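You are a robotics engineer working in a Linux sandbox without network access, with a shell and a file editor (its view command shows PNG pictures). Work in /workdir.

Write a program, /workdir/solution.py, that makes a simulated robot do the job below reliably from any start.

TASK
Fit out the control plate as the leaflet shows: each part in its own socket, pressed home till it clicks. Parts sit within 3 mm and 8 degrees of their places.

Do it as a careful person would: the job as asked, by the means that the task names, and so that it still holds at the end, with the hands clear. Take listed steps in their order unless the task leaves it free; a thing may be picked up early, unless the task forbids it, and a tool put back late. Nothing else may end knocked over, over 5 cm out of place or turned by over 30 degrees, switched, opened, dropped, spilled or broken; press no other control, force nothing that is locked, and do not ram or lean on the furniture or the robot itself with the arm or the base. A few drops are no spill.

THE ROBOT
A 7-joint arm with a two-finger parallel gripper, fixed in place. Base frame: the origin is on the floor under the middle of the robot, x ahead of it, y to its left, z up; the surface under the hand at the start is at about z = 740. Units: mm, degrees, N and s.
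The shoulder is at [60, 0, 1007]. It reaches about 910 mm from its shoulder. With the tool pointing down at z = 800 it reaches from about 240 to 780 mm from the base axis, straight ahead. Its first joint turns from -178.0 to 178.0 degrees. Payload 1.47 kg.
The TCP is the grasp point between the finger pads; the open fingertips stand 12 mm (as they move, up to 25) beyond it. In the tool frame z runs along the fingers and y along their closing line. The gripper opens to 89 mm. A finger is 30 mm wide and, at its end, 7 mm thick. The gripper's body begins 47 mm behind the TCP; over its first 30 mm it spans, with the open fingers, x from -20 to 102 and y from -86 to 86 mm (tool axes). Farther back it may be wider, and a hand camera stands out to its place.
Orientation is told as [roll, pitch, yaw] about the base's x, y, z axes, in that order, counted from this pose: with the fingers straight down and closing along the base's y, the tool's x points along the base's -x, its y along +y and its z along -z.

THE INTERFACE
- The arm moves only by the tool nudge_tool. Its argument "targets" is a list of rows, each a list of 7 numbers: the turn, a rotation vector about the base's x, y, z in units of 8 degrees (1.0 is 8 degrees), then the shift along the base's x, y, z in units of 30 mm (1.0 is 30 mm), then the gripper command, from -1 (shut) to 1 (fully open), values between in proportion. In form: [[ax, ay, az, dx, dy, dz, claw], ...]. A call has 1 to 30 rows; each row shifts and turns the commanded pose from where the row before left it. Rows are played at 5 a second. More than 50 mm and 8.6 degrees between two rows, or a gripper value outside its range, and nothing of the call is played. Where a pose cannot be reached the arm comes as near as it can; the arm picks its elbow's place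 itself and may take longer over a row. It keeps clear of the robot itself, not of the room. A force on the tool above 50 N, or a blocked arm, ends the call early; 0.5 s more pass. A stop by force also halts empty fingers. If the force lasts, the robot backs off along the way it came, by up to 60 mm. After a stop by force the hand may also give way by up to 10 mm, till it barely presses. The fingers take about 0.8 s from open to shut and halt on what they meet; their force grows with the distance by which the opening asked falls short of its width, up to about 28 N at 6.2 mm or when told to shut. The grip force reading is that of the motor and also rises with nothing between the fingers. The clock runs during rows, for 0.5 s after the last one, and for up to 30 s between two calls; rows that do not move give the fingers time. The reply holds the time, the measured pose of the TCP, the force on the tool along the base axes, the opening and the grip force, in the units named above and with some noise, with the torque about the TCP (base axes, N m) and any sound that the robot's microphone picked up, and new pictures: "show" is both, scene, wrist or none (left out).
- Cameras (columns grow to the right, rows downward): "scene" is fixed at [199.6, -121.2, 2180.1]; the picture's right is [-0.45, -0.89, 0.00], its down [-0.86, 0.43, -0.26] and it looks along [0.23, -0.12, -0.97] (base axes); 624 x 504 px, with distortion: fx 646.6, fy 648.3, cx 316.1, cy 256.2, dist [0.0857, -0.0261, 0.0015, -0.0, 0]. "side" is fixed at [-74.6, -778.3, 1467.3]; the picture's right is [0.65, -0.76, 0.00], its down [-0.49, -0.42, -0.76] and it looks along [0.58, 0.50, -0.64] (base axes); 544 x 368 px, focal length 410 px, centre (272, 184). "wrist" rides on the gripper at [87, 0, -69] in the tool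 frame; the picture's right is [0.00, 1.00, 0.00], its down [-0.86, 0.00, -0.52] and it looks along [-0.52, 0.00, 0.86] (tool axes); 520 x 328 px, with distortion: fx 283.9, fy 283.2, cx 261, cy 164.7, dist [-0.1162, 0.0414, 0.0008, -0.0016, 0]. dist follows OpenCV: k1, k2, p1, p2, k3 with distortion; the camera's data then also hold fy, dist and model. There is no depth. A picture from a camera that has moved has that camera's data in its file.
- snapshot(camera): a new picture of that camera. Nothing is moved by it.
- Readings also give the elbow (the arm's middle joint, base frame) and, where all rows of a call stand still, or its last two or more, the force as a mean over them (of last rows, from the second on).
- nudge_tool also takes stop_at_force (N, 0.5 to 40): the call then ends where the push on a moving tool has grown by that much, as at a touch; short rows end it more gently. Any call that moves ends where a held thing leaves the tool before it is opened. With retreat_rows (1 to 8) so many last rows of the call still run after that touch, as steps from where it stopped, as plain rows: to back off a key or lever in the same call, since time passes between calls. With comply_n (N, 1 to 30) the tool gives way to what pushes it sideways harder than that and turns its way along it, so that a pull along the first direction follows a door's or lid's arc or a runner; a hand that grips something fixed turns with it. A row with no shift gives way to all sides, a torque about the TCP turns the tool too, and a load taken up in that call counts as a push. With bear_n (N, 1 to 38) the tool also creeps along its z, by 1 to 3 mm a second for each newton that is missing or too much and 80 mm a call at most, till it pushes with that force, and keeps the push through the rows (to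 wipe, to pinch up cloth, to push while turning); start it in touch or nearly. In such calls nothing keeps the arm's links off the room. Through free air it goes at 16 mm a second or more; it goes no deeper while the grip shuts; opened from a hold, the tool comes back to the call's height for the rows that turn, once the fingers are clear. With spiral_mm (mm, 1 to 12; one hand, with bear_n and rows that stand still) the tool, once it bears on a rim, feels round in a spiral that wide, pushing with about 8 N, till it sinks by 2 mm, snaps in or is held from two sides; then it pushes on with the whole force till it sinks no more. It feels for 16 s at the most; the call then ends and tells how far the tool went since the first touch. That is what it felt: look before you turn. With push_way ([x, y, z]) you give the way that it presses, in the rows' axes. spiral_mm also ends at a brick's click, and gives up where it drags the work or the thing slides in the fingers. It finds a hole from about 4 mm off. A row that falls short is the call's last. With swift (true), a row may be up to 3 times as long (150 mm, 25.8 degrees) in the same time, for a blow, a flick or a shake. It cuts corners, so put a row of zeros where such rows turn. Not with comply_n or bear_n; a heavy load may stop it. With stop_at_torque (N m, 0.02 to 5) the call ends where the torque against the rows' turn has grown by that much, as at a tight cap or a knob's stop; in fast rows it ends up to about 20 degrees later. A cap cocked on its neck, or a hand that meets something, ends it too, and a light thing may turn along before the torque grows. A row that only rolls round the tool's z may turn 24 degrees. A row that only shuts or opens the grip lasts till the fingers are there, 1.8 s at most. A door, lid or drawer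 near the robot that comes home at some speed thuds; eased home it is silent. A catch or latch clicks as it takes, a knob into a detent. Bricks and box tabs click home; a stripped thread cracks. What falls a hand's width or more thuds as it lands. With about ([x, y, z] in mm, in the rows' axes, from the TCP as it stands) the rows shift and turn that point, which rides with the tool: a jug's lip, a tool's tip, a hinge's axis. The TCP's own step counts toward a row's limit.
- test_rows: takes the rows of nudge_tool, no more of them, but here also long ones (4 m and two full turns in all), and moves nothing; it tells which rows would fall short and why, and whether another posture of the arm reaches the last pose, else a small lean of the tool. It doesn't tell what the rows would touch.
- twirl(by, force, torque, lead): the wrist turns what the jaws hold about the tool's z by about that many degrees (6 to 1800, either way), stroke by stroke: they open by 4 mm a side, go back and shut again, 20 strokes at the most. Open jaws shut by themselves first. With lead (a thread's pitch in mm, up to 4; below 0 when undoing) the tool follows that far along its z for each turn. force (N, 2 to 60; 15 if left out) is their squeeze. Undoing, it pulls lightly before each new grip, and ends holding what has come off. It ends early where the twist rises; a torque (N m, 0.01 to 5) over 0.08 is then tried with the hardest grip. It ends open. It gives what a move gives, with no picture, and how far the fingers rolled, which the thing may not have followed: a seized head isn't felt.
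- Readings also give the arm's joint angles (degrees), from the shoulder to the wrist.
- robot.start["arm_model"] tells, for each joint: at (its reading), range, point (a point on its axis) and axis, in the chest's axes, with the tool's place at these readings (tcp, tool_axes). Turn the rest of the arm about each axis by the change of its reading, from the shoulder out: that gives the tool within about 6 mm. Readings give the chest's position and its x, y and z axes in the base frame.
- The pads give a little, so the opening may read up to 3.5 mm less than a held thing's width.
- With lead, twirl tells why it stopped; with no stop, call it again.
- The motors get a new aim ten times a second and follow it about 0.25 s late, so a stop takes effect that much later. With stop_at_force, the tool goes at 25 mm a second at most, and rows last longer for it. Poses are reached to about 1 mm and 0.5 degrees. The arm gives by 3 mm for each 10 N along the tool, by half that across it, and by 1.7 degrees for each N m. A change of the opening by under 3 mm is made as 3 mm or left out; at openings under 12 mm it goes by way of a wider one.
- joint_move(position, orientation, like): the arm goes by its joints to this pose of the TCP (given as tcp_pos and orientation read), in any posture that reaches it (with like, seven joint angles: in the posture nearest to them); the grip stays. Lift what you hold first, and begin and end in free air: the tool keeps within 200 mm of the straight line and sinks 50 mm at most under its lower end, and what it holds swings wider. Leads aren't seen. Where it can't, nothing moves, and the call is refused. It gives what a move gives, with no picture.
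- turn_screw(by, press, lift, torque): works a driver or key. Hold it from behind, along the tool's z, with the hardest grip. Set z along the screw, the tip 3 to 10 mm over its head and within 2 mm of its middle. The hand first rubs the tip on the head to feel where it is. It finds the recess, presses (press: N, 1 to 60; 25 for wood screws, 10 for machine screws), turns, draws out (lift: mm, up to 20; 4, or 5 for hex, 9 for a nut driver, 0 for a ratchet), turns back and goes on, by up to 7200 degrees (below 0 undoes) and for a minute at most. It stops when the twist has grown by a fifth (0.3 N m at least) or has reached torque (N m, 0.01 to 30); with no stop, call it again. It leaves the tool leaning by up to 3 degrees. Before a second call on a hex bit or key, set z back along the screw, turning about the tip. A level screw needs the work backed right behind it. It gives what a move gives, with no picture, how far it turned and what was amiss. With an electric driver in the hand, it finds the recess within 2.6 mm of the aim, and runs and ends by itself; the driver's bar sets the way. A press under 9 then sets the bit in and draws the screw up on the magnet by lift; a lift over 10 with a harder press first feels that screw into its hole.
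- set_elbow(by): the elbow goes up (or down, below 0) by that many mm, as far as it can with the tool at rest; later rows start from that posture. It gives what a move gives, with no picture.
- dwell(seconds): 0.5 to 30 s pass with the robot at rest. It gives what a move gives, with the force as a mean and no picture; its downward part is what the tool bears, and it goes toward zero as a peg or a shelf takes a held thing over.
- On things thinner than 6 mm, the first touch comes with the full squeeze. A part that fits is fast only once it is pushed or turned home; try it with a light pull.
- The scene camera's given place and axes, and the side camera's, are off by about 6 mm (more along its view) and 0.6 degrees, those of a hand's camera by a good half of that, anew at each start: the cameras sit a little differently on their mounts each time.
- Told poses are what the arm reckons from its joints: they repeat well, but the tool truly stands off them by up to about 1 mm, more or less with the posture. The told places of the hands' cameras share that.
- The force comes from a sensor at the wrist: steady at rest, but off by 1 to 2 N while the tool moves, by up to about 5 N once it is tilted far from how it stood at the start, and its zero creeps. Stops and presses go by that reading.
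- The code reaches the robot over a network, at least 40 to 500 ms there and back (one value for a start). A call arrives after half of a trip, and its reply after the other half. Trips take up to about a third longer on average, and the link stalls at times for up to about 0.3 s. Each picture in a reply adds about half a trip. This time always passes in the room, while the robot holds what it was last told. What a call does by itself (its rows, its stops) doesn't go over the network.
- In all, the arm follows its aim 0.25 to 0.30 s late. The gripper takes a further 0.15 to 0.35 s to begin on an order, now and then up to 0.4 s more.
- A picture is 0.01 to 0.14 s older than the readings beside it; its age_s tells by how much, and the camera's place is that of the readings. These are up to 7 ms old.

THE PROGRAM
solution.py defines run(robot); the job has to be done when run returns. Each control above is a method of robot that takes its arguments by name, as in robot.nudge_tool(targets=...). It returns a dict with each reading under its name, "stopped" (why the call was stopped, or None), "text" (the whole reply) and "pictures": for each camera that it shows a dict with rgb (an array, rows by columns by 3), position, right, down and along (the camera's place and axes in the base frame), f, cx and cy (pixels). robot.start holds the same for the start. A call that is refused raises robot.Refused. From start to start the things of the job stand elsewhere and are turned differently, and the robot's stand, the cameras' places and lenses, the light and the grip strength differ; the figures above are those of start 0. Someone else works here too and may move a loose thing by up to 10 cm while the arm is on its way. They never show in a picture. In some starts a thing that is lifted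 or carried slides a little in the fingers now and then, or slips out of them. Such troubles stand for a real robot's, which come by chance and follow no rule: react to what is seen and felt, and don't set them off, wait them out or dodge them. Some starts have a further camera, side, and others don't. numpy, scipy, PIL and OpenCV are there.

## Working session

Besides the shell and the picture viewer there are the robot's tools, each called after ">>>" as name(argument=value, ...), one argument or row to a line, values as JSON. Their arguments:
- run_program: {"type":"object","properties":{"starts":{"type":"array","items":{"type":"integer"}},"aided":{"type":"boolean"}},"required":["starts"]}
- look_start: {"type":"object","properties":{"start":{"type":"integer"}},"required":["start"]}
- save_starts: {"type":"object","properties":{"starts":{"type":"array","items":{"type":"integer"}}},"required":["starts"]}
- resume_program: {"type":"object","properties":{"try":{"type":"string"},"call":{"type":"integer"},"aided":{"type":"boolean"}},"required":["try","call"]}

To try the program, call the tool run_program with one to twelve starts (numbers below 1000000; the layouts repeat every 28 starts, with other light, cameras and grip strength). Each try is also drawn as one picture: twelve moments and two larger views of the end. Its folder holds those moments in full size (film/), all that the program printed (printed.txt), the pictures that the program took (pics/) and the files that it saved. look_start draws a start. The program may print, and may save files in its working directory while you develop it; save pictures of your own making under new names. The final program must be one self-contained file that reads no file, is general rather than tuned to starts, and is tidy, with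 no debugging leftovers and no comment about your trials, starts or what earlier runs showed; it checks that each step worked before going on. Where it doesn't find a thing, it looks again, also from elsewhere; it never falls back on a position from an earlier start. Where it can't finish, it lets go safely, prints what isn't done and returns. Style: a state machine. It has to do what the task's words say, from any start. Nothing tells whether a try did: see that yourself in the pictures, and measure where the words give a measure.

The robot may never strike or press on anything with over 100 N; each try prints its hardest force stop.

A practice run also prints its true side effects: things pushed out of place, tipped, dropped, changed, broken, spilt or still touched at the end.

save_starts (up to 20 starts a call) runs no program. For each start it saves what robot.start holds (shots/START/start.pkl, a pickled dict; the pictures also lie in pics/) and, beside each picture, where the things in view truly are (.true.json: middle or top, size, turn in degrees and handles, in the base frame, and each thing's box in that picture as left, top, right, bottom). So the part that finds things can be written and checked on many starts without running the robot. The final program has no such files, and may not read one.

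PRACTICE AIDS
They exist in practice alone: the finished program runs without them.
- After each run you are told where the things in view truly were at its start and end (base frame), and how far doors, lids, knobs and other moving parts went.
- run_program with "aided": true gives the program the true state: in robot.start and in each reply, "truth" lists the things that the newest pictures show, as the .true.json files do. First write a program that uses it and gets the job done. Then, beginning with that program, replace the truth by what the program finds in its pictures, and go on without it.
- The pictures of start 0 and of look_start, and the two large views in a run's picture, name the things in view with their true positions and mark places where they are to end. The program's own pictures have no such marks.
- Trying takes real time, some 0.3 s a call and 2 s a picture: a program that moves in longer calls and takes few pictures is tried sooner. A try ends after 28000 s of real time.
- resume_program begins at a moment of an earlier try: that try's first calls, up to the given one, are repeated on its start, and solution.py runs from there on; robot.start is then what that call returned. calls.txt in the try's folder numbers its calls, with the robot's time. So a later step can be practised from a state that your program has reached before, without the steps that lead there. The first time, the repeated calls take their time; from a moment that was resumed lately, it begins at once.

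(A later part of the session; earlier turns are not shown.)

```bash
cd /workdir && cat src/f_things.py src/g_parts.py src/h_plan.py
```

```text
# ------------------------------------------------------------------ the plate and its parts
# Sizes in mm. Each part's frame is parallel to the plate's when the part is fitted,
# and has its origin under the part's middle, at its lowest point.

SHEET = 9.4
RELAY_PINS = ((-6, -9), (6, -9), (-6, 9), (6, 9), (0, 2))
BOX_PINS = ((-13, 18), (13, 18), (-20, -18), (20, -18))
RELAY_BASES = {"orange": 38, "blue": 79, "yellow": 120}
HEADERS = {"green": (-108, 51), "brown": (-58, 30), "white": (-20, 23)}
LAMPS = {"red": -28, "green": -66}
FUSE_ROWS = (-35.5, -60.5)
CARD_IN_BLOCK = np.array([33.0, 0.0, 5.0])


def plate_model():
    def stand(x, y, width, depth, top, paint, bottom=SHEET):
        return block(span(x, width), span(y, depth), (bottom, top)), paint

    def hole(x, y, radius, z):
        return lathe(x, y, ((radius, z), (radius, z + 0.05)), 12), "hole"

    pieces = [stand(0, 0, 279.6, 169.6, SHEET, "steel", 6), stand(0, 0, 268, 13.6, 21, "grey"),
              stand(-118, 48, 35.4, 47.5, 43.8, "black"), stand(-118, 48, 24.2, 20, 43.9, "white", 43.8),
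              stand(-58, 46, 62, 56, 21.5, "grey"), stand(-1, 46, 12, 55.8, 20.5, "blue"),
              stand(-1, 30, 2.5, 13, 20.55, "hole", 20.5), stand(-1, 54.5, 2.5, 28, 20.55, "hole", 20.5),
              stand(39, -48, 70, 58, 13.8, "black"), stand(125, -47, 23.6, 23.6, 18.5, "grey"),
              stand(125, -47, 5.6, 5.6, 29, "grey", 18.5)]
    pieces += [hole(-58 + x, 46 + y, 2.6, 21.5) for x, y in BOX_PINS]
    for paint, x in RELAY_BASES.items():
        pieces += [stand(x, 46, 26, 43.6, 23.5, "black"), stand(x, 27, 22, 4, 23.6, paint, 23.5)]
        pieces += [hole(x + dx, 46 + dy, 1.95, 23.5) for dx, dy in RELAY_PINS]
    pieces += [stand(x, -50, length + 4, 18, 20.5, "black") for x, length in HEADERS.values()]
    for x, y in itertools.product((19, 59), FUSE_ROWS):
        pieces += [stand(x, y + side, 7.4, 2, 28.5, "brass", 17) for side in (-8.2, 8.2)]
    for paint, y in LAMPS.items():
        pieces += [(lathe(94, y, ((14, SHEET), (14, SHEET + 0.5))), paint),
                   (lathe(94, y, ((12, SHEET), (12, 17.4))), "black"),
                   (lathe(94, y, ((7.4, 17.4), (7.4, 24.6))), "white")]
    return Model(pieces)


def block_model():
    """The white block with the card standing in it."""
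    pockets = [(block(span(-12, 11), span(y, length), (12, 12.05)), "black") for y, length in ((55, 49), (0, 28), (-55, 21))]
    card = [(corners + CARD_IN_BLOCK, paint) for corners, paint in card_model().pieces[:5]]
    return Model([(block(span(0, 96), span(0, 148), (0, 12)), "ivory"), *pockets, *card])


def cradle_model():
    return Model([(block(span(0, 68), span(0, 76), (0, 8)), "ivory")])


def box_model():
    pins = [(lathe(x, y, ((0.8, 0), (2.1, 2), (2.1, 8.5)), 8), "brass") for x, y in BOX_PINS]
    return Model([(block(span(0, 56), span(0, 52), (8.5, 54.5), 3), "black"),
                  (block(span(0, 42), span(9, 20), (54.5, 54.6)), "white"),
                  (lathe(0, -13, ((6, 54.5), (6, 56)), 16), "red"), *pins])


def card_model():
    return Model([(block(span(0, 12), span(0, 28), (37, 49.6), 1), "white"),
                  (block(span(0, 1.6), span(0, 52), (10.5, 48.5)), "board"),
                  (block(span(0, 12), span(0, 52), (7, 10.5), 0.5), "black"),
                  (block((0.8, 6), (4, 20), (14, 28.2), 0.6), "blue"),
                  (block((0.8, 4), (-20, -4), (14.6, 21.5)), "black"),
                  (block(span(0, 1.6), (-22, -10), (0, 7)), "brass"),
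                  (block(span(0, 1.6), (-5, 22), (0, 7)), "brass")])


def relay_model(paint):
    pins = [(lathe(x, y, ((0.5, 0), (1.35, 1.7), (1.35, 7)), 8), "brass") for x, y in RELAY_PINS]
    return Model([(block(span(0, 22), span(0, 28), (7, 40), 1.5), paint),
                  (block(span(0, 17), span(0, 17), (40, 40.1)), "white"), *pins])


def plug_model(paint, length):
    def keyed(a, b, heights):
        return prism([(side * x, y) for side in (1, -1) for x, y in ((a, -b), (a, b - 3), (a - 3, b))], heights)

    nose = np.vstack([keyed(length / 2 - 1.5, 5, (2, 8)), keyed(length / 2 - 2.5, 4, (0,))])
    return Model([(block(span(0, length), span(0, 16), (8, 28), 1), paint), (nose, paint)])


def fuse_model():
    def lying(profile):
        return lathe(0, 0, profile)[:, [2, 0, 1]] + (0, 0, 7)

    caps = [(lying(((7, side * 15.4), (7, side * 24.6), (6, side * 25.5))), "metal") for side in (1, -1)]
    return Model([(lying(((6.85, -15.4), (6.85, 15.4))), "white"), *caps])


def cover_model():
    return Model([(block(span(0, 66), span(0, 53.8), (0, 26.3)), "clear")])


def lens_model(paint):
    return Model([(lathe(0, 0, ((11, 0), (11, 14.6), (8.5, 17.7), (3, 18.6))), paint.replace("green", "lamp green"))])


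def knob_model():
    return Model([(lathe(0, 0, ((11.7, 0), (11.7, 17.1))), "black"),
                  (block(span(0, 2.1), (1.1, 10.4), (17.1, 17.3)), "white")])
@dataclass(eq=False)
class Thing:
    """`alike` is the turn about its upright axis after which it looks the same, `axis` the axis
    it is round about, `lies` how it is usually put out, `at` its pose as last seen, and `known`
    whether that was from close by. The card alone does not stand by itself."""

    name: str
    model: Model
    alike: int = 360
    axis: np.ndarray = None
    lies: np.ndarray = field(default_factory=lambda: np.eye(3))
    at: np.ndarray = None
    known: bool = False
    stands: bool = True
    fitted: bool = False

    def box(self):
        """The room that a holder takes."""
        return self.model.boxes(self.at)[0]

    def rests(self):
        """All the ways in which it can come to lie."""
        if self.axis is X:
            return [np.eye(3)]
        sides = [turn(Y, -90)] + [turn(Y, 90), turn(X, 90), turn(X, -90)] * (self.axis is None)
        return [np.eye(3), *sides, turn(X, 180)]


@dataclass(eq=False, kw_only=True)
class Part(Thing):
    """`seat` is its fitted pose on the plate, `body` the box that the pads may hold, `tips` the
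    fingertips' height on it for fitting, and `depth` how far above its seat it meets the socket."""

    seat: np.ndarray
    body: np.ndarray
    tips: float
    depth: float
    dropped: bool = False
    setbacks: int = 0

    def box(self):
        """The room that it takes; a dome counts only up to its rim."""
        if self.axis is Z:
            return self.at @ pose(self.body.mean(1)), np.ptp(self.body, axis=1) / 2
        return self.model.box(self.at)

    def closings(self, at):
        """The directions, in its frame, along which the fingers can close on it as it lies."""
        up = at[2, :3]
        if self.axis is None:
            ways = [X, Y, Z]
        elif abs(self.axis @ up) > 0.9:
            ways = [turn(self.axis, a) @ Y for a in range(0, 180, 15)]
        else:
            ways = [unit(np.cross(self.axis, up)), self.axis]
        return [way for way in ways if abs(way @ up) < 0.55]

    def across_round(self, closing):
        return self.axis is not None and abs(self.axis @ closing) < 0.5

    def width(self, closing):
        size = np.append(np.ptp(self.body, axis=1)[:2], self.model.high[2])
        return size[1] if self.across_round(closing) else np.abs(closing) @ size

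    def face(self, closing):
        """Points midway between the two places where pads that close this way can bear."""
        grid = np.stack(np.meshgrid(*[np.linspace(a, b, 9)[1:-1] for a, b in self.body]), -1).reshape(-1, 3)
        middle = self.body.mean(1)
        if self.across_round(closing):
            return middle + np.outer(np.unique((grid - middle) @ self.axis), self.axis)
        return grid[np.abs((grid - middle) @ closing) < 1e-6] + closing * (closing @ (self.model.high[2] / 2 * Z - middle))


def leaflet_parts():
    """The parts in the order in which the leaflet fits them."""
    def part(name, model, place, size, heights, tips, depth, **more):
        body = np.array([span(0, size[0]), span(0, size[1]), heights], float)
        return Part(name, model, seat=pose(place), body=body, tips=tips, depth=depth, **more)

    parts = [part("control box", box_model(), (-58, 46, 13), (56, 52), (10, 54), 28, 8.5),
             part("flame card", card_model(), (-1, 46, 13.7), (12, 28), (37, 49.6), 36, 7.5, stands=False)]
    parts += [part(f"{paint} relay", relay_model(paint), (x, 46, 16.6), (22, 28), (8, 40), 20, 7, lies=turn(Y, -90))
              for paint, x in RELAY_BASES.items()]
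    parts += [part(f"{paint} plug", plug_model(paint, length), (x, -50, 12.5), (length, 16), (8, 28), 13, 8,
                   lies=turn(X, 90)) for paint, (x, length) in HEADERS.items()]
    parts += [part(f"fuse {k + 1}", fuse_model(), (39, y, 22.2), (51, 14), (0, 14), 4, 6.5, axis=X, alike=180)
              for k, y in enumerate(FUSE_ROWS)]
    parts += [part("fuse cover", cover_model(), (39, -48, 14), (66, 53.8), (0, 26.3), 10, 22.5, alike=180)]
    parts += [part(f"{paint} lens", lens_model(paint), (94, y, 17.6), (22, 22), (0, 15), 5, 7.2, axis=Z, alike=30)
              for paint, y in LAMPS.items()]
    return parts + [part("timer knob", knob_model(), (125, -47, 20), (23.4, 23.4), (0, 17), 5, 9, axis=Z)]


PLATE = plate_model()
# ------------------------------------------------------------------ what stands where, and how to move among it

class Room:
    """The bench with the plate, the parts and whatever else stands on it."""

    def __init__(self, kinematics):
        self.kinematics = kinematics
        self.bench, self.plate = NOMINAL_BENCH, None
        self.parts = leaflet_parts()
        self.holders = [Thing("plug block", block_model()), Thing("fuse cradle", cradle_model(), alike=180)]
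        self.fixtures, self.spots = [], np.zeros((0, 2))

    def obstacles(self, without=None):
        boxes = [thing.box() for thing in self.known(without)]
        return Obstacles(self.fixtures + PLATE.boxes(self.plate) + boxes, self.bench)

    def fixed_boxes(self):
        return PLATE.boxes(self.plate) + [part.box() for part in self.parts if part.fitted]

    def known(self, without=None):
        return [thing for thing in self.holders + self.parts if thing.at is not None and thing is not without]

    def resting(self, model, xy, rotation):
        """The pose of a model that rests on the bench with its middle over a point."""
        lowest = (model.hull @ rotation[2]).min()
        return pose((*(np.asarray(xy) - (rotation @ model.middle)[:2]), self.bench - lowest), rotation)

    def free_spots(self, part, obstacles):
        """Clear places to set a part down: roomy ones that the arm reaches well come first."""
        poses, halves = obstacles.poses, obstacles.halves
        points = np.column_stack([self.spots, np.full(len(self.spots), self.bench + 8)])
        over = np.abs((points[None] - poses[:, None, :3, 3]) @ poses[:, :3, :3]) - halves[:, None]
        space = np.linalg.norm(np.maximum(over, 0), axis=2).min(0) - np.linalg.norm(part.model.high[:2])
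        reach = np.linalg.norm(self.spots - self.kinematics.shoulder[:2], axis=1)
        way = sum(np.linalg.norm(self.spots - at[:2, 3], axis=1) for at in (part.at, self.plate @ part.seat))
        merit = np.minimum(space, 70) - 0.3 * np.maximum(np.abs(reach - 500) - 90, 0) - 0.06 * way
        chosen = []
        for k in np.argsort(-merit):
            if space[k] > 18 and all(np.linalg.norm(self.spots[k] - other) > 60 for other in chosen):
                chosen.append(self.spots[k])
        return chosen[:10]

    def viewpoint(self, target, distance, facing, leans):
        """A pose from which the hand's camera sees a point clear of the fingers, as near
        as can be to this facing and to the first of the leans."""
        obstacles = self.obstacles()
        options = itertools.product(enumerate(leans), range(-165, 181, 15))
        for (_, lean), spin in sorted(options, key=lambda option: 40 * option[0][0] + abs(option[1])):
            tool = hand_pose(target, facing + spin, lean)
            tool = shifted(tool, -tool[:3, :3] @ (CAMERA_PLACE + distance * turn(Y, -23) @ Z))
            joints = self.kinematics.solve(tool, 8.0)
            if (joints is not None and tool[2, 3] > self.bench + 85 and obstacles.around_hand(tool, FULL_OPENING) > 10
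                    and obstacles.around_arm(self.kinematics.forward(joints)[1]) > 5):
                return tool
        return None

    def route(self, joints, goal, opening, obstacles, load):
        """A clear way to a pose: the height to rise to first, and the postures to pass.
        `load` holds points of what is carried, in the tool's frame."""
        solve, forward = self.kinematics.solve, self.kinematics.forward
        points = np.vstack([HAND_BODY, finger_points(round(opening)), load])
        start = forward(joints)[0]

        def raised(tool, level):
            return shifted(tool, Z * max(0, self.bench + level - apply(tool, points)[:, 2].min()))

        def drawn_in(tool, level):
            tool = raised(tool, level)
            out = tool[:3, 3] * (1, 1, 0)
            return shifted(tool, unit(out) * (np.clip(np.linalg.norm(out), 380, 520) - np.linalg.norm(out)))

        def clear(postures):
            least = min(12, *(obstacles.clearance(apply(forward(q)[0], points)) - 1 for q in postures[::len(postures) - 1]))
            for a, b in zip(postures, postures[1:]):
                for q in np.linspace(a, b, int(np.abs(b - a).max() / 2.5) + 2):
                    tool, joint_points, _ = forward(q)
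                    if obstacles.clearance(apply(tool, points)) < max(least, 3) or obstacles.around_arm(joint_points) < 0:
                        return False
            return True

        ways = [(25, 0), (40, 0), (55, 0), (70, 0)] * bool(len(load))
        for level, detour in ways + [(85, 0), (130, 0), (85, 1), (130, 1), (200, 0), (200, 1), (290, 0), (290, 1)]:
            tools = [raised(start, level), *[drawn_in(t, level) for t in (start, goal)] * detour, raised(goal, level)]
            postures = [solve(tool) for tool in tools]
            if gap(tools[0], start)[0] < 1:
                postures[0] = joints
            if all(q is not None for q in postures) and clear(postures):
                return tools[0][2, 3] - start[2, 3], postures[1:]
        return None


@dataclass
class Move:
    """One pick and place: the tool in the part's frame, the openings before, on and after it,
    and where the part goes: on the plate if it `fits`, else in the base frame."""

    hand: np.ndarray
    opening: float
    width: float
    release: float
    goal: np.ndarray
    fits: bool


class Planner:
    """Finds the next move of a part. One that cannot be fitted as it lies is first set down
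    within easy reach, or stood upright there."""

    LEANS = sorted(range(-45, 71, 5), key=lambda lean: abs(lean - 1))

    def __init__(self, room, part):
        self.room, self.part, self.kinematics = room, part, room.kinematics
        self.obstacles = room.obstacles(part)
        self.spots = room.free_spots(part, self.obstacles)
        self.margin, self.seatings = 2.5, []

    def plan(self):
        self.seatings = list(self.seat_grasps())
        for steps, self.margin in ((0, 3.0), (1, 7.0), (2, 7.0), (0, 1.0), (1, 2.5), (2, 2.5), (3, 2.5), (1, 0.5), (2, 0.5)):
            move = self.seatings and self.first_move(self.part.at, steps)
            if move:
                return move
        return None

    def first_move(self, at, steps):
        """The first of the moves that fit the part after so many set-downs."""
        if steps == 0:
            return self.fitting(at)
        rests = sorted((Z, X, -X, Y, -Y, -Z), key=lambda up: -up @ at[2, :3])
        for up in [up for up in rests[1:5] if up[2] > rests[0][2]] + rests[:1]:
            if 1 - up[2] >= steps or (up[2] > 0 and not self.part.stands):
                continue
            for hand, opening, width in itertools.islice(self.picks(at, up), 3):
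                for goal, release in itertools.islice(self.places(hand, width, up), 12):
                    if self.first_move(goal, steps - 1):
                        return Move(hand, opening, width, release, goal, False)
        return None

    def space(self, tool, opening, width):
        """The least room that the hand has on its way down to a pose and as it shuts there."""
        for height in (0, 50):
            joints = self.kinematics.solve(shifted(tool, Z * height), 7.0)
            if joints is None or self.obstacles.around_arm(self.kinematics.forward(joints)[1]) < 0:
                return -np.inf
        if apply(tool, finger_points(round(width)))[:, 2].min() < self.room.bench + 0.3:
            return -np.inf
        stations = [(0, width)] + [(height, opening) for height in (0, 10, 22, 45)]
        return min(self.obstacles.around_hand(shifted(tool, Z * h), o) for h, o in stations)

    def widest(self, tool, width, extras, margin):
        """The first of the openings that has room at a pose, or None."""
        for extra in extras:
            opening = min(width + extra, FULL_OPENING)
            space = self.space(tool, opening, width)
            if space >= margin:
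                return opening
            if space < -12:
                break
        return None

    def seat_grasps(self):
        """The grasps that have room at the socket: (tool on the part, width, seat, release, merit)."""
        part, plate = self.part, self.room.plate
        ways = [X, Y] if part.axis is None else [Y]
        for lean, closing, side, spin in itertools.product([0] if part.stands else self.LEANS, ways, (1, -1),
                                                           range(0, 360, part.alike)):
            seat = part.seat @ pose(rotation=turn(Z, spin))
            width, goal = part.width(closing), plate @ seat
            y = side * (turn(Z, -spin) @ closing if part.axis is Z else closing)
            rotation = np.column_stack([np.cross(y, -Z), y, -Z]) @ turn(Y, lean)
            hand = pose(Z * part.tips - rotation[:, 2] * tip_reach(width), rotation)
            space = self.space(goal @ hand, width + 4, width)
            if space > 0.5:
                release = self.widest(goal @ hand, width, (12, 8), 2.5) or width + 4
                yield hand, width, seat, release, min(space, 5) - 0.13 * width - abs(lean) - self.wrist_cost(goal @ hand)

    def wrist_cost(self, tool):
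        roll = abs(self.kinematics.solve(tool)[6])
        return 0.005 * roll + 0.1 * max(roll - 140, 0)

    def fitting(self, at):
        """The best move that takes the upright part straight into its socket."""
        options = []
        for hand, width, seat, release, merit in self.seatings if at[2, 2] > 0.98 else ():
            opening = self.widest(at @ hand, width, (20, 13, 8), self.margin)
            if opening:
                options.append((merit + 0.1 * opening - self.wrist_cost(at @ hand), Move(hand, opening, width, release, seat, True)))
        return max(options, key=lambda option: option[0])[1] if options else None

    def picks(self, at, up):
        """Grasps of the part as it lies with which it can be set down with `up` upward."""
        part, now = self.part, at[2, :3]
        closings = [c for c in part.closings(at) if abs(c @ up) < 0.01]
        options = []
        for closing, side, lean in itertools.product(closings, (1, -1), self.LEANS):
            y = side * closing
            z = turn(y, lean) @ unit(y * (y @ now) - now)
            after = np.degrees(np.arctan2(np.cross(y, z) @ up, -z @ up))
            if -45.1 < after < 70.1:
                strain = max(max(a - 1, -1.7 * a) for a in (lean, after))
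                options.append((strain + 0.1 * part.width(closing) + 25 * abs(closing[2]), np.column_stack([np.cross(y, z), y, z])))
        floors = [(now, self.room.bench - at[2, 3]), (up, (part.model.hull @ up).min())]
        for _, rotation in sorted(options, key=lambda option: option[0]):
            width = part.width(rotation[:, 1])
            if self.kinematics.solve(at @ pose(part.body.mean(1) - 20 * rotation[:, 2], rotation)) is None:
                continue
            for lift in (2.5, 7, 12):
                hand = self.pad_place(rotation, width, floors, lift)
                opening = hand is not None and self.widest(at @ hand, width, (20, 13, 8), self.margin)
                if opening:
                    yield hand, opening, width
                    break

    def pad_place(self, rotation, width, floors, lift):
        """The tool's pose on the part that gives the pads the best hold and keeps the fingertips
        `lift` above each floor, given as (up, level) in the part's frame."""
        face, axes = self.part.face(rotation[:, 1]), rotation[:, ::2]
        middle = face.mean(0)
        face = (face - middle) @ axes
        tips = np.stack(np.meshgrid(np.arange(-20, 20.5), np.arange(-16, 14.5, 0.5)), -1).reshape(-1, 2)
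        for up, level in floors:
            corner = FINGER_HALF_WIDTH * abs(rotation[:, 0] @ up) + (width / 2 + 17) * abs(rotation[:, 1] @ up)
            tips = tips[(middle + tips @ axes.T) @ up - corner > level + lift]
        if not len(tips):
            return None
        off = face - tips[:, None]
        held = (np.abs(off[..., 0]) < FINGER_HALF_WIDTH - 1) & (off[..., 1] < -1) & (off[..., 1] > -30)
        centre = np.linalg.norm(held @ face, axis=1) / np.maximum(held.sum(1), 1)
        k = np.argmax(held.mean(1) - 0.02 * centre - 0.002 * np.abs(tips[:, 0]) + 0.004 * tips[:, 1])
        if held[k].mean() < 0.12 or centre[k] > 16:
            return None
        return pose(middle + axes @ tips[k] - rotation[:, 2] * tip_reach(width), rotation)

    def places(self, hand, width, up):
        """Poses on the bench, with `up` upward, in which this grasp can leave the part."""
        across = unit(up * (up @ hand[:3, 1]) - hand[:3, 1])
        level = np.array([np.cross(across, up), across, up])
        for spot in self.spots:
            outward = heading(spot - self.kinematics.shoulder[:2])
            for facing in (0, 35, -35, 70, -70, 110, -110, 150, -150):
                goal = self.room.resting(self.part.model, spot, turn(Z, outward + facing) @ level)
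                release = self.widest(goal @ hand, width, (20, 13), self.margin + 3)
                if release:
                    yield goal, release

    def way_down(self, hand, width):
        """A move that sets a held part down on any face, upright if it can be."""
        for up in (Z, X, -X, Y, -Y, -Z):
            if abs(up @ hand[:3, 1]) < 0.2 and (self.part.stands or abs(up[2]) < 0.5):
                for goal, release in self.places(hand, width, up):
                    return Move(hand, release, width, release, goal, False)
        return None
```

```bash
cd /workdir && cat src/i_find.py
```

```text
# ------------------------------------------------------------------ finding things in pictures

ON_BENCH = (6, 6, 0.3, 0.2, 0.2, 10)


def silhouettes(view, boxes, grow=0.0):
    """The pixels that boxes cover."""
    mask = np.zeros((view.height, view.width), np.uint8)
    for at, halves in boxes:
        local = apply(inverse(view.pose) @ at, shell(-halves - grow, halves + grow, 45))
        local = local[(local[:, 2] > 5) & (np.hypot(local[:, 0], local[:, 1]) < 3 * local[:, 2])]
        if len(local) > 2:
            cv2.fillConvexPoly(mask, cv2.convexHull(view.pixels(local).round().astype(np.int32)), 1)
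    return mask > 0


class Sight:
    """A view in which things are sought by their colours. The fingers, and the boxes given, hide part of it."""

    def __init__(self, view, hiding=(), grow=1.5):
        self.view, self.layers = view, {}
        hidden = silhouettes(view, hiding, grow)
        for model, at in view.screens:
            for corners, _ in model.pieces:
                outline = cv2.convexHull(view.project(apply(at, corners)).round().astype(np.int32))
                cv2.fillConvexPoly(hidden.view(np.uint8), outline, 1)
        self.shown = 1 - cv2.dilate(hidden.astype(np.float32), np.ones((3, 3)))
        self.bench = bench_likeness(view.tone)
        self.stack = np.dstack([view.tone, self.bench]).astype(np.float32)

    def likeness(self, seen, paint, darkest, brightest):
        """As `likeness`, allowing for a strong colour that is brighter than the camera can tell."""
        rgb = PAINT_RGB[paint]
        clipped = np.minimum(rgb, 255 * PAINT_RGB[0] / self.view.bench)
        clipped = np.where(rgb.min(-1, keepdims=True) < 110, clipped, rgb)
        alike = likeness(seen, rgb, darkest, brightest)
        return alike if (clipped == rgb).all() else np.maximum(alike, likeness(seen, clipped, 0.85, 1.15))

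    def layer(self, paint):
        """How much more each pixel looks like a paint than like the bench."""
        if paint not in self.layers:
            darkest = 0.9 if PAINTS[paint] == "clear" else 0.8 * shade(paint, 0)
            self.layers[paint] = (self.likeness(self.view.tone, paint, darkest, 1.2) - self.bench) * self.shown
        return self.layers[paint]

    def blobs(self, model, bench):
        """Patches that have a model's colours and about its size: (pixel, area, place on the bench)."""
        _, _, paints, areas = model.skin
        shares = np.bincount(paints, areas) / areas.sum()
        own = np.max([self.layer(paint) for paint in np.flatnonzero(shares > 0.03)], axis=0) > 0.3
        main = self.layer(shares.argmax()) > 0.3
        if PAINTS[shares.argmax()] == "clear":
            own |= self.layer(PAINTS.index("white")) > 0.3
        own = cv2.morphologyEx(own.astype(np.uint8), cv2.MORPH_CLOSE, np.ones((3, 3)))
        own = cv2.morphologyEx(own, cv2.MORPH_OPEN, np.ones((3, 3)))
        count, labels, stats, centres = cv2.connectedComponentsWithStats(own, connectivity=4)
        size = np.sort(model.high - model.low)
        places = self.view.on_plane(centres, bench + size[0] / 2)
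        local = apply(inverse(self.view.pose), places)
        area = stats[:, 4] * local[:, 2] ** 3 / np.linalg.norm(local, axis=1) / self.view.f.prod()
        good = (area > 0.25 * size[0] * size[1]) & (area < 2.4 * size[1] * size[2]) & (np.arange(count) > 0)
        good &= np.bincount(labels[main], minlength=count) > 0.15 * stats[:, 4]
        return [(centres[k], stats[k, 4], places[k]) for k in np.flatnonzero(good)]

    def spread(self, model, poses):
        """For each pose and point of the skin: its pixel, its shade, the area it shows with,
        and how much it differs from the bench."""
        points, normals, paints, areas = model.skin
        relative = inverse(self.view.pose) @ poses
        local = points @ relative[:, :3, :3].transpose(0, 2, 1) + relative[:, None, :3, 3]
        facing = -(normals @ relative[:, :3, :3].transpose(0, 2, 1) * local).sum(2)
        shown = areas * np.maximum(facing, 0) * self.view.f.prod() / np.maximum(local[..., 2], 20) ** 3
        light = shade(paints, poses[:, 2, :3] @ normals.T)
        differs = np.where((paints == PAINTS.index("clear")) & (light < 0.85), 0.15, 1.0)
        return self.view.pixels(local), light, shown, differs

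    def agreement(self, model, pixels, light, shown, differs, blob_area=0):
        """From 0 to 1: how well the picture's colours bear out each pose."""
        seen, paints = self.view.sample(pixels, self.stack), model.skin[2]
        visible = self.view.sample(pixels, self.shown) * self.view.inside(pixels)
        alike = self.likeness(seen, paints, 0.8 * light ** 1.6, np.minimum(1.35 * light, 1.2))
        if paints[0] == PAINTS.index("clear"):
            alike = np.maximum(alike, 0.8 * self.likeness(seen, PAINTS.index("white"), 0.8, 1.2))
        gain = (shown * visible * differs * (alike - 0.7 * seen[..., 3])).sum(1)
        return gain / np.maximum((shown * differs * (0.3 + 0.7 * visible)).sum(1), blob_area + 1e-6)

    def score(self, model, poses):
        return self.agreement(model, *self.spread(model, np.array(poses)))

    def poses_on(self, thing, blob, rests, room, step=10):
        """The poses in which a thing may make a blob, with their scores, the best first."""
        centre, area, place = blob
        poses = np.array([room.resting(thing.model, place[:2], turn(Z, yaw) @ rest) for rest in rests
                          for yaw in range(0, thing.alike if rest[2, 2] > 0.9 else 360, step)])
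        pixels, light, shown, differs = self.spread(thing.model, poses)
        weights = (shown * differs)[..., None]
        offset = centre - (pixels * weights).sum(1) / weights.sum(1)
        nudges = 0.06 * np.sqrt(area) * np.array([(0, 0), (1, 1), (1, -1), (-1, 1), (-1, -1)])
        scores = np.array([self.agreement(thing.model, pixels + (offset + n)[:, None], light, shown, differs, area)
                           for n in nudges])
        for at, shift in zip(poses, offset + nudges[scores.argmax(0)]):
            middle = apply(at, thing.model.middle)
            at[:3, 3] += self.view.on_plane(self.view.project(middle) + shift, middle[2]) - middle
        return [(scores[:, k].max(), poses[k]) for k in np.argsort(-scores.max(0))]


class Chart:
    """The bench from above, pieced together from views."""

    CELL = 5.0

    def __init__(self, sights, bench):
        self.sights, self.bench = sights, bench
        self.cells = np.stack(np.meshgrid(np.arange(120, 1100, self.CELL), np.arange(-950, 950, self.CELL),
                                          indexing="ij"), -1)
        seen, shown = self.gather(0)
        votes = (shown & (seen[..., 3] > 0.5)).sum(0)
        self.clear = cv2.morphologyEx((votes > 0).astype(np.uint8), cv2.MORPH_OPEN, np.ones((3, 3)))
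        self.clear = cv2.morphologyEx(self.clear, cv2.MORPH_CLOSE, np.ones((3, 3)))
        _, labels, stats, _ = cv2.connectedComponentsWithStats(self.clear, connectivity=4)
        rows, columns = np.nonzero(labels == 1 + stats[1:, 4].argmax())
        corners = cv2.boxPoints(cv2.minAreaRect(np.column_stack([columns, rows]).astype(np.float32)))
        self.top = cv2.fillConvexPoly(np.zeros_like(self.clear), corners.round().astype(np.int32), 1)
        self.on_top = cv2.distanceTransform(np.pad(self.top, 1), cv2.DIST_L2, 3)[1:-1, 1:-1] * self.CELL
        self.tall = np.zeros_like(self.clear)

    def gather(self, height):
        """What each view shows of the cells at a height over the bench, and whether it shows them."""
        points = np.dstack([self.cells, np.full(self.cells.shape[:2], self.bench + height)])
        seen, shown = [], []
        for sight in self.sights:
            local = apply(inverse(sight.view.pose), points)
            pixels = sight.view.pixels(local)
            seen.append(sight.view.sample(pixels, sight.stack))
            shown.append(sight.view.inside(pixels) & (local[..., 2] > 0) & (sight.view.sample(pixels, sight.shown) > 0.9))
        return np.array(seen), np.array(shown)

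    def holds(self, place):
        """Whether a place is on the bench and not under something tall."""
        cell = tuple(np.round((place[:2] - self.cells[0, 0]) / self.CELL).astype(int))
        return all(0 <= k < n for k, n in zip(cell, self.top.shape)) and self.top[cell] and not self.tall[cell]

    def plate_poses(self):
        """Where the plate, with bare bench around it, matches the views best."""
        seen, shown = self.gather(16)
        weights = shown * np.array([0.15 if s.view.tool is None else 1 for s in self.sights])[:, None, None]
        picture = (seen[..., :3] * weights[..., None]).sum(0) / (weights.sum(0)[..., None] + 1e-6) * (1, 3, 3)
        picture = cv2.GaussianBlur(picture.astype(np.float32), (0, 0), 1)
        grid = np.stack(np.meshgrid(*[np.arange(-38, 39) * self.CELL] * 2, [-1e5], indexing="ij"), -1)[:, :, 0]
        found = []
        for yaw in range(0, 360, 5):
            at = flat_pose(0, 0, 0, yaw)
            face = PLATE.cast(at, 1e5 * Z, unit(grid.reshape(-1, 3)))[1].reshape(grid.shape[:2])
            pattern = PAINT_TONES[np.where(face < 0, 0, PLATE.paints[face])] * np.float32((1, 3, 3))
            mask = (np.abs(grid @ at[:3, :2]) < (158, 103)).all(2).astype(np.float32)
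            misfit = cv2.matchTemplate(picture, cv2.GaussianBlur(pattern, (0, 0), 1), cv2.TM_SQDIFF, mask=mask) / mask.sum()
            misfit[self.on_top[38:-38, 38:-38] < 70] = np.inf
            row, column = np.unravel_index(misfit.argmin(), misfit.shape)
            found.append((misfit[row, column], flat_pose(*self.cells[row + 38, column + 38], self.bench, yaw)))
        return [at for _, at in sorted(found, key=lambda item: item[0])]

    def tall_boxes(self, boxes):
        """Boxes around all that covers the bench besides the given boxes: the leaflet, the bins."""
        blocked = (self.on_top > 10) & (self.clear == 0)
        for at, halves in boxes:
            blocked &= (np.abs((self.cells - at[:2, 3]) @ at[:2, :2]) > halves[:2] + 14).any(2)
        core = cv2.morphologyEx(blocked.astype(np.uint8), cv2.MORPH_OPEN, np.ones((15, 15)))
        blocked = cv2.morphologyEx(blocked.astype(np.uint8), cv2.MORPH_OPEN, np.ones((6, 6)), anchor=(2, 2))
        self.tall = blocked & cv2.dilate(core, np.ones((15, 15)))
        found = []
        for row in range(0, len(self.tall) - 2, 3):
            edges = np.flatnonzero(np.diff(self.tall[row:row + 3].max(0), prepend=0, append=0))
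            for a, b in edges.reshape(-1, 2):
                middle = (self.cells[row, a] + self.cells[row + 2, b - 1]) / 2
                found.append((pose((*middle, self.bench + 135)), np.array([1.5 * self.CELL, (b - a) * self.CELL / 2, 135])))
        return found

    def spots(self):
        """Places on the bare bench, well away from its edges."""
        return self.cells[::3, ::3][((self.on_top > 60) & (self.clear > 0))[::3, ::3]]


def sightings(thing, sights, room, chart):
    """Where the views may show a thing lying as usual: (score, pose), the best first."""
    found = []
    for sight in sights:
        for blob in sight.blobs(thing.model, room.bench):
            if chart.holds(blob[2]):
                score, at = sight.poses_on(thing, blob, [thing.lies], room)[0]
                score = max(score, 0) * (0.75 if sight.view.tool is None else 1)
                found.append((score, blob[1] * score ** 3, at, apply(at, thing.model.middle)))
    groups = []
    for score, detail, at, middle in sorted(found, key=lambda item: -item[1]):
        group = next((g for g in groups if np.linalg.norm(g[2] - middle) < 25), None)
        if group is None:
            groups.append(([score], at, middle))
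        else:
            group[0].append(score)
    scored = [(max(scores) + 0.1 * min(sum(scores) - max(scores), 1.5), at) for scores, at, _ in groups]
    return sorted(scored, key=lambda item: -item[0])


def assign(things, sights, room, chart, least=0.3):
    """Shares out the sightings among the things so that they agree best."""
    places, options = [], {}
    for row, thing in enumerate(things):
        for score, at in sightings(thing, sights, room, chart):
            middle = apply(at, thing.model.middle)[:2]
            column = next((k for k, place in enumerate(places) if np.linalg.norm(place - middle) < 25), len(places))
            places += [middle] * (column == len(places))
            options.setdefault((row, column), (score, at))
    scores = np.zeros((len(things), len(places) + 1))
    for cell, (score, _) in options.items():
        scores[cell] = score if score > least else 0
    for row, column in zip(*linear_sum_assignment(scores, maximize=True)):
        if scores[row, column]:
            things[row].at = options[row, column][1]
            things[row].score = scores[row, column]  #dbg


def find_plate(chart, views):
    """The best fit of the plate to the views."""
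    poses = chart.plate_poses()
    other = next(at for at in poses if gap(at, poses[0])[1] > 60)
    return max((fit(PLATE, at, views, (10, 10, 2, 0.1, 0.1, 4), (5, 3, 1.5), spacing=4) for at in (poses[0], other)),
               key=lambda found: found.support)


def take_stock(room, views, chart):
    """Enters in the room the loose things and the obstacles that views from high above show."""
    fixed = [PLATE.box(room.plate)]
    sights = [Sight(view, room.fixed_boxes()) for view in views]
    chart.tall[:] = 0
    assign([holder for holder in room.holders if holder.at is None], sights, room, chart, 0.45)
    card = next(part for part in room.parts if not part.stands)
    if card.at is None and room.holders[0].at is not None:
        card.at = room.holders[0].at @ pose(CARD_IN_BLOCK)
    chart.tall_boxes(fixed + [thing.box() for thing in room.known()])
    sights = [Sight(view, room.fixed_boxes() + [thing.box() for thing in room.known()]) for view in views]
    assign([part for part in room.parts if part.at is None and part.stands], sights, room, chart)
    room.fixtures = chart.tall_boxes(fixed + [thing.box() for thing in room.known()])
    room.spots = chart.spots()


@dataclass
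class Found:
    pose: np.ndarray
    support: float
    colour: float

    @property
    def merit(self):
        return self.support + self.colour

    @property
    def convincing(self):
        return self.support > 0.4 and self.colour > 0.4 and self.merit > 1.0


def same_turn(thing, a, b, within=25):
    """Whether two poses of a thing have, as far as can be seen, the same orientation."""
    return any(gap(a @ pose(rotation=turn(Z, spin)), b)[1] < within for spin in range(0, 360, thing.alike))


def colour_scores(model, poses, sights):
    return np.mean([sight.score(model, poses) for sight in sights], axis=0)


def varied(thing, at, shifts, turns):
    """Poses made by shifting a thing and turning it about its middle."""
    middle = apply(at, thing.model.middle)
    return [pose(middle + shift, spin) @ pose(-middle) @ at for shift in shifts for spin in turns]


def nearby(thing, at):
    shifts = [(dx, dy, 0) for dx in range(-8, 9, 4) for dy in range(-8, 9, 4)]
    return varied(thing, at, shifts, [turn(Z, spin) for spin in (0, -8, 8)])


def refine(part, at, sights, spread=ON_BENCH, axes=np.eye(3), around=(), widths=(5, 2.5, 1.2)):
    """Fits a part's edges from a rough pose, and judges the result."""
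    views = [sight.view for sight in sights]
    found = fit(part.model, at, views, spread, widths, axes, 1.8, around)
    if part.axis is Z and part.alike == 360 and spread is ON_BENCH and at[2, 2] > 0.9:
        turned = [found.pose @ pose(rotation=turn(Z, spin)) for spin in range(0, 360, 4)]
        found = fit(part.model, turned[colour_scores(part.model, turned, sights).argmax()], views, spread, (2, 1.2, 1),
                    axes, 1.2, around)
    return Found(found.pose, found.support, colour_scores(part.model, [found.pose], sights)[0])


def distinct(part, guesses, options, count, apart=6, turned=25):
    """Adds to the guesses the best of the scored options that differ from them."""
    options = sorted(options, key=lambda option: -option[0])
    for score, at in options:
        if len(guesses) >= count or score < max(0.2, options[0][0] - 0.2):
            break
        middle = apply(at, part.model.middle)
        if not any(np.linalg.norm(apply(other, part.model.middle) - middle) < apart and same_turn(part, at, other, turned)
                   for other in guesses):
            guesses.append(at)
    return guesses


def locate(part, sights, room, reach):
    """The best pose for a part on the bench within reach of where it was, with a liking for the expected one."""
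    close = nearby(part, part.at)
    guesses = [close[colour_scores(part.model, close, sights).argmax()]]
    if not part.stands:
        guesses.append(guesses[0] @ pose(rotation=turn(Z, 180)))
    rests = [rest for rest in part.rests() if part.stands or abs(rest[2, 2]) < 0.5]
    options = [option for sight in sights for blob in sight.blobs(part.model, room.bench)
               if np.linalg.norm(blob[2][:2] - part.at[:2, 3]) < reach for option in sight.poses_on(part, blob, rests, room)]

    def liking(found):
        usual = found.pose[2, :3] @ part.lies[2] > 0.9 and not part.dropped
        expected = part.known and same_turn(part, found.pose, part.at)
        return found.merit + 0.07 * usual + 0.12 * expected - 0.04 * (found.pose[2, 2] < -0.9)

    results = sorted((refine(part, at, sights) for at in distinct(part, guesses, options, 12)), key=liking, reverse=True)
    locate.results = results  #dbg
    return results[0]


def locate_in_hand(part, at, sight, room):
    """The pose of a held part, which may have slid along the pads or turned between them."""
    axes = sight.view.tool[:3, :3]
    shifts = [axes @ (dx, 0, dz) for dx in range(-12, 13, 3) for dz in range(-9, 16, 3)]
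    poses = varied(part, at, shifts, [turn(axes[:, 1], pitch) for pitch in range(-32, 33, 8)])
    guesses = distinct(part, [at], list(zip(sight.score(part.model, poses), poses)), 7, 4, 10)
    results = [refine(part, guess, [sight], (2.5, 0.3, 2, 0.5, 4, 0.5), axes, [(PLATE, room.plate)], (4, 2.5, 1.5, 1))
               for guess in guesses]
    return max(results, key=lambda found: found.merit + 0.4 * found.support - 0.012 * min(sum(gap(found.pose, at)), 10))


def notice_moves(room, sight, chart, without):
    """Updates the things that a view shows elsewhere than they were; tells whether there were any."""
    loose = [thing for thing in room.known(without) if thing.stands and not thing.fitted]
    unseen = [thing for thing in loose if sight.score(thing.model, nearby(thing, thing.at)).max() < 0.35]
    rest = Sight(sight.view, room.fixed_boxes() + [thing.box() for thing in room.known() if thing not in unseen], 5)
    moved = False
    for thing in unseen:
        for score, at in sightings(thing, [rest], room, chart)[:1]:
            if score > 0.62 and np.linalg.norm(at[:2, 3] - thing.at[:2, 3]) < 140:
                log("  noticed", thing.name, at[:3, 3] - thing.at[:3, 3], score)  #dbg
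                thing.at, thing.known, moved = at, False, True
    return moved
```

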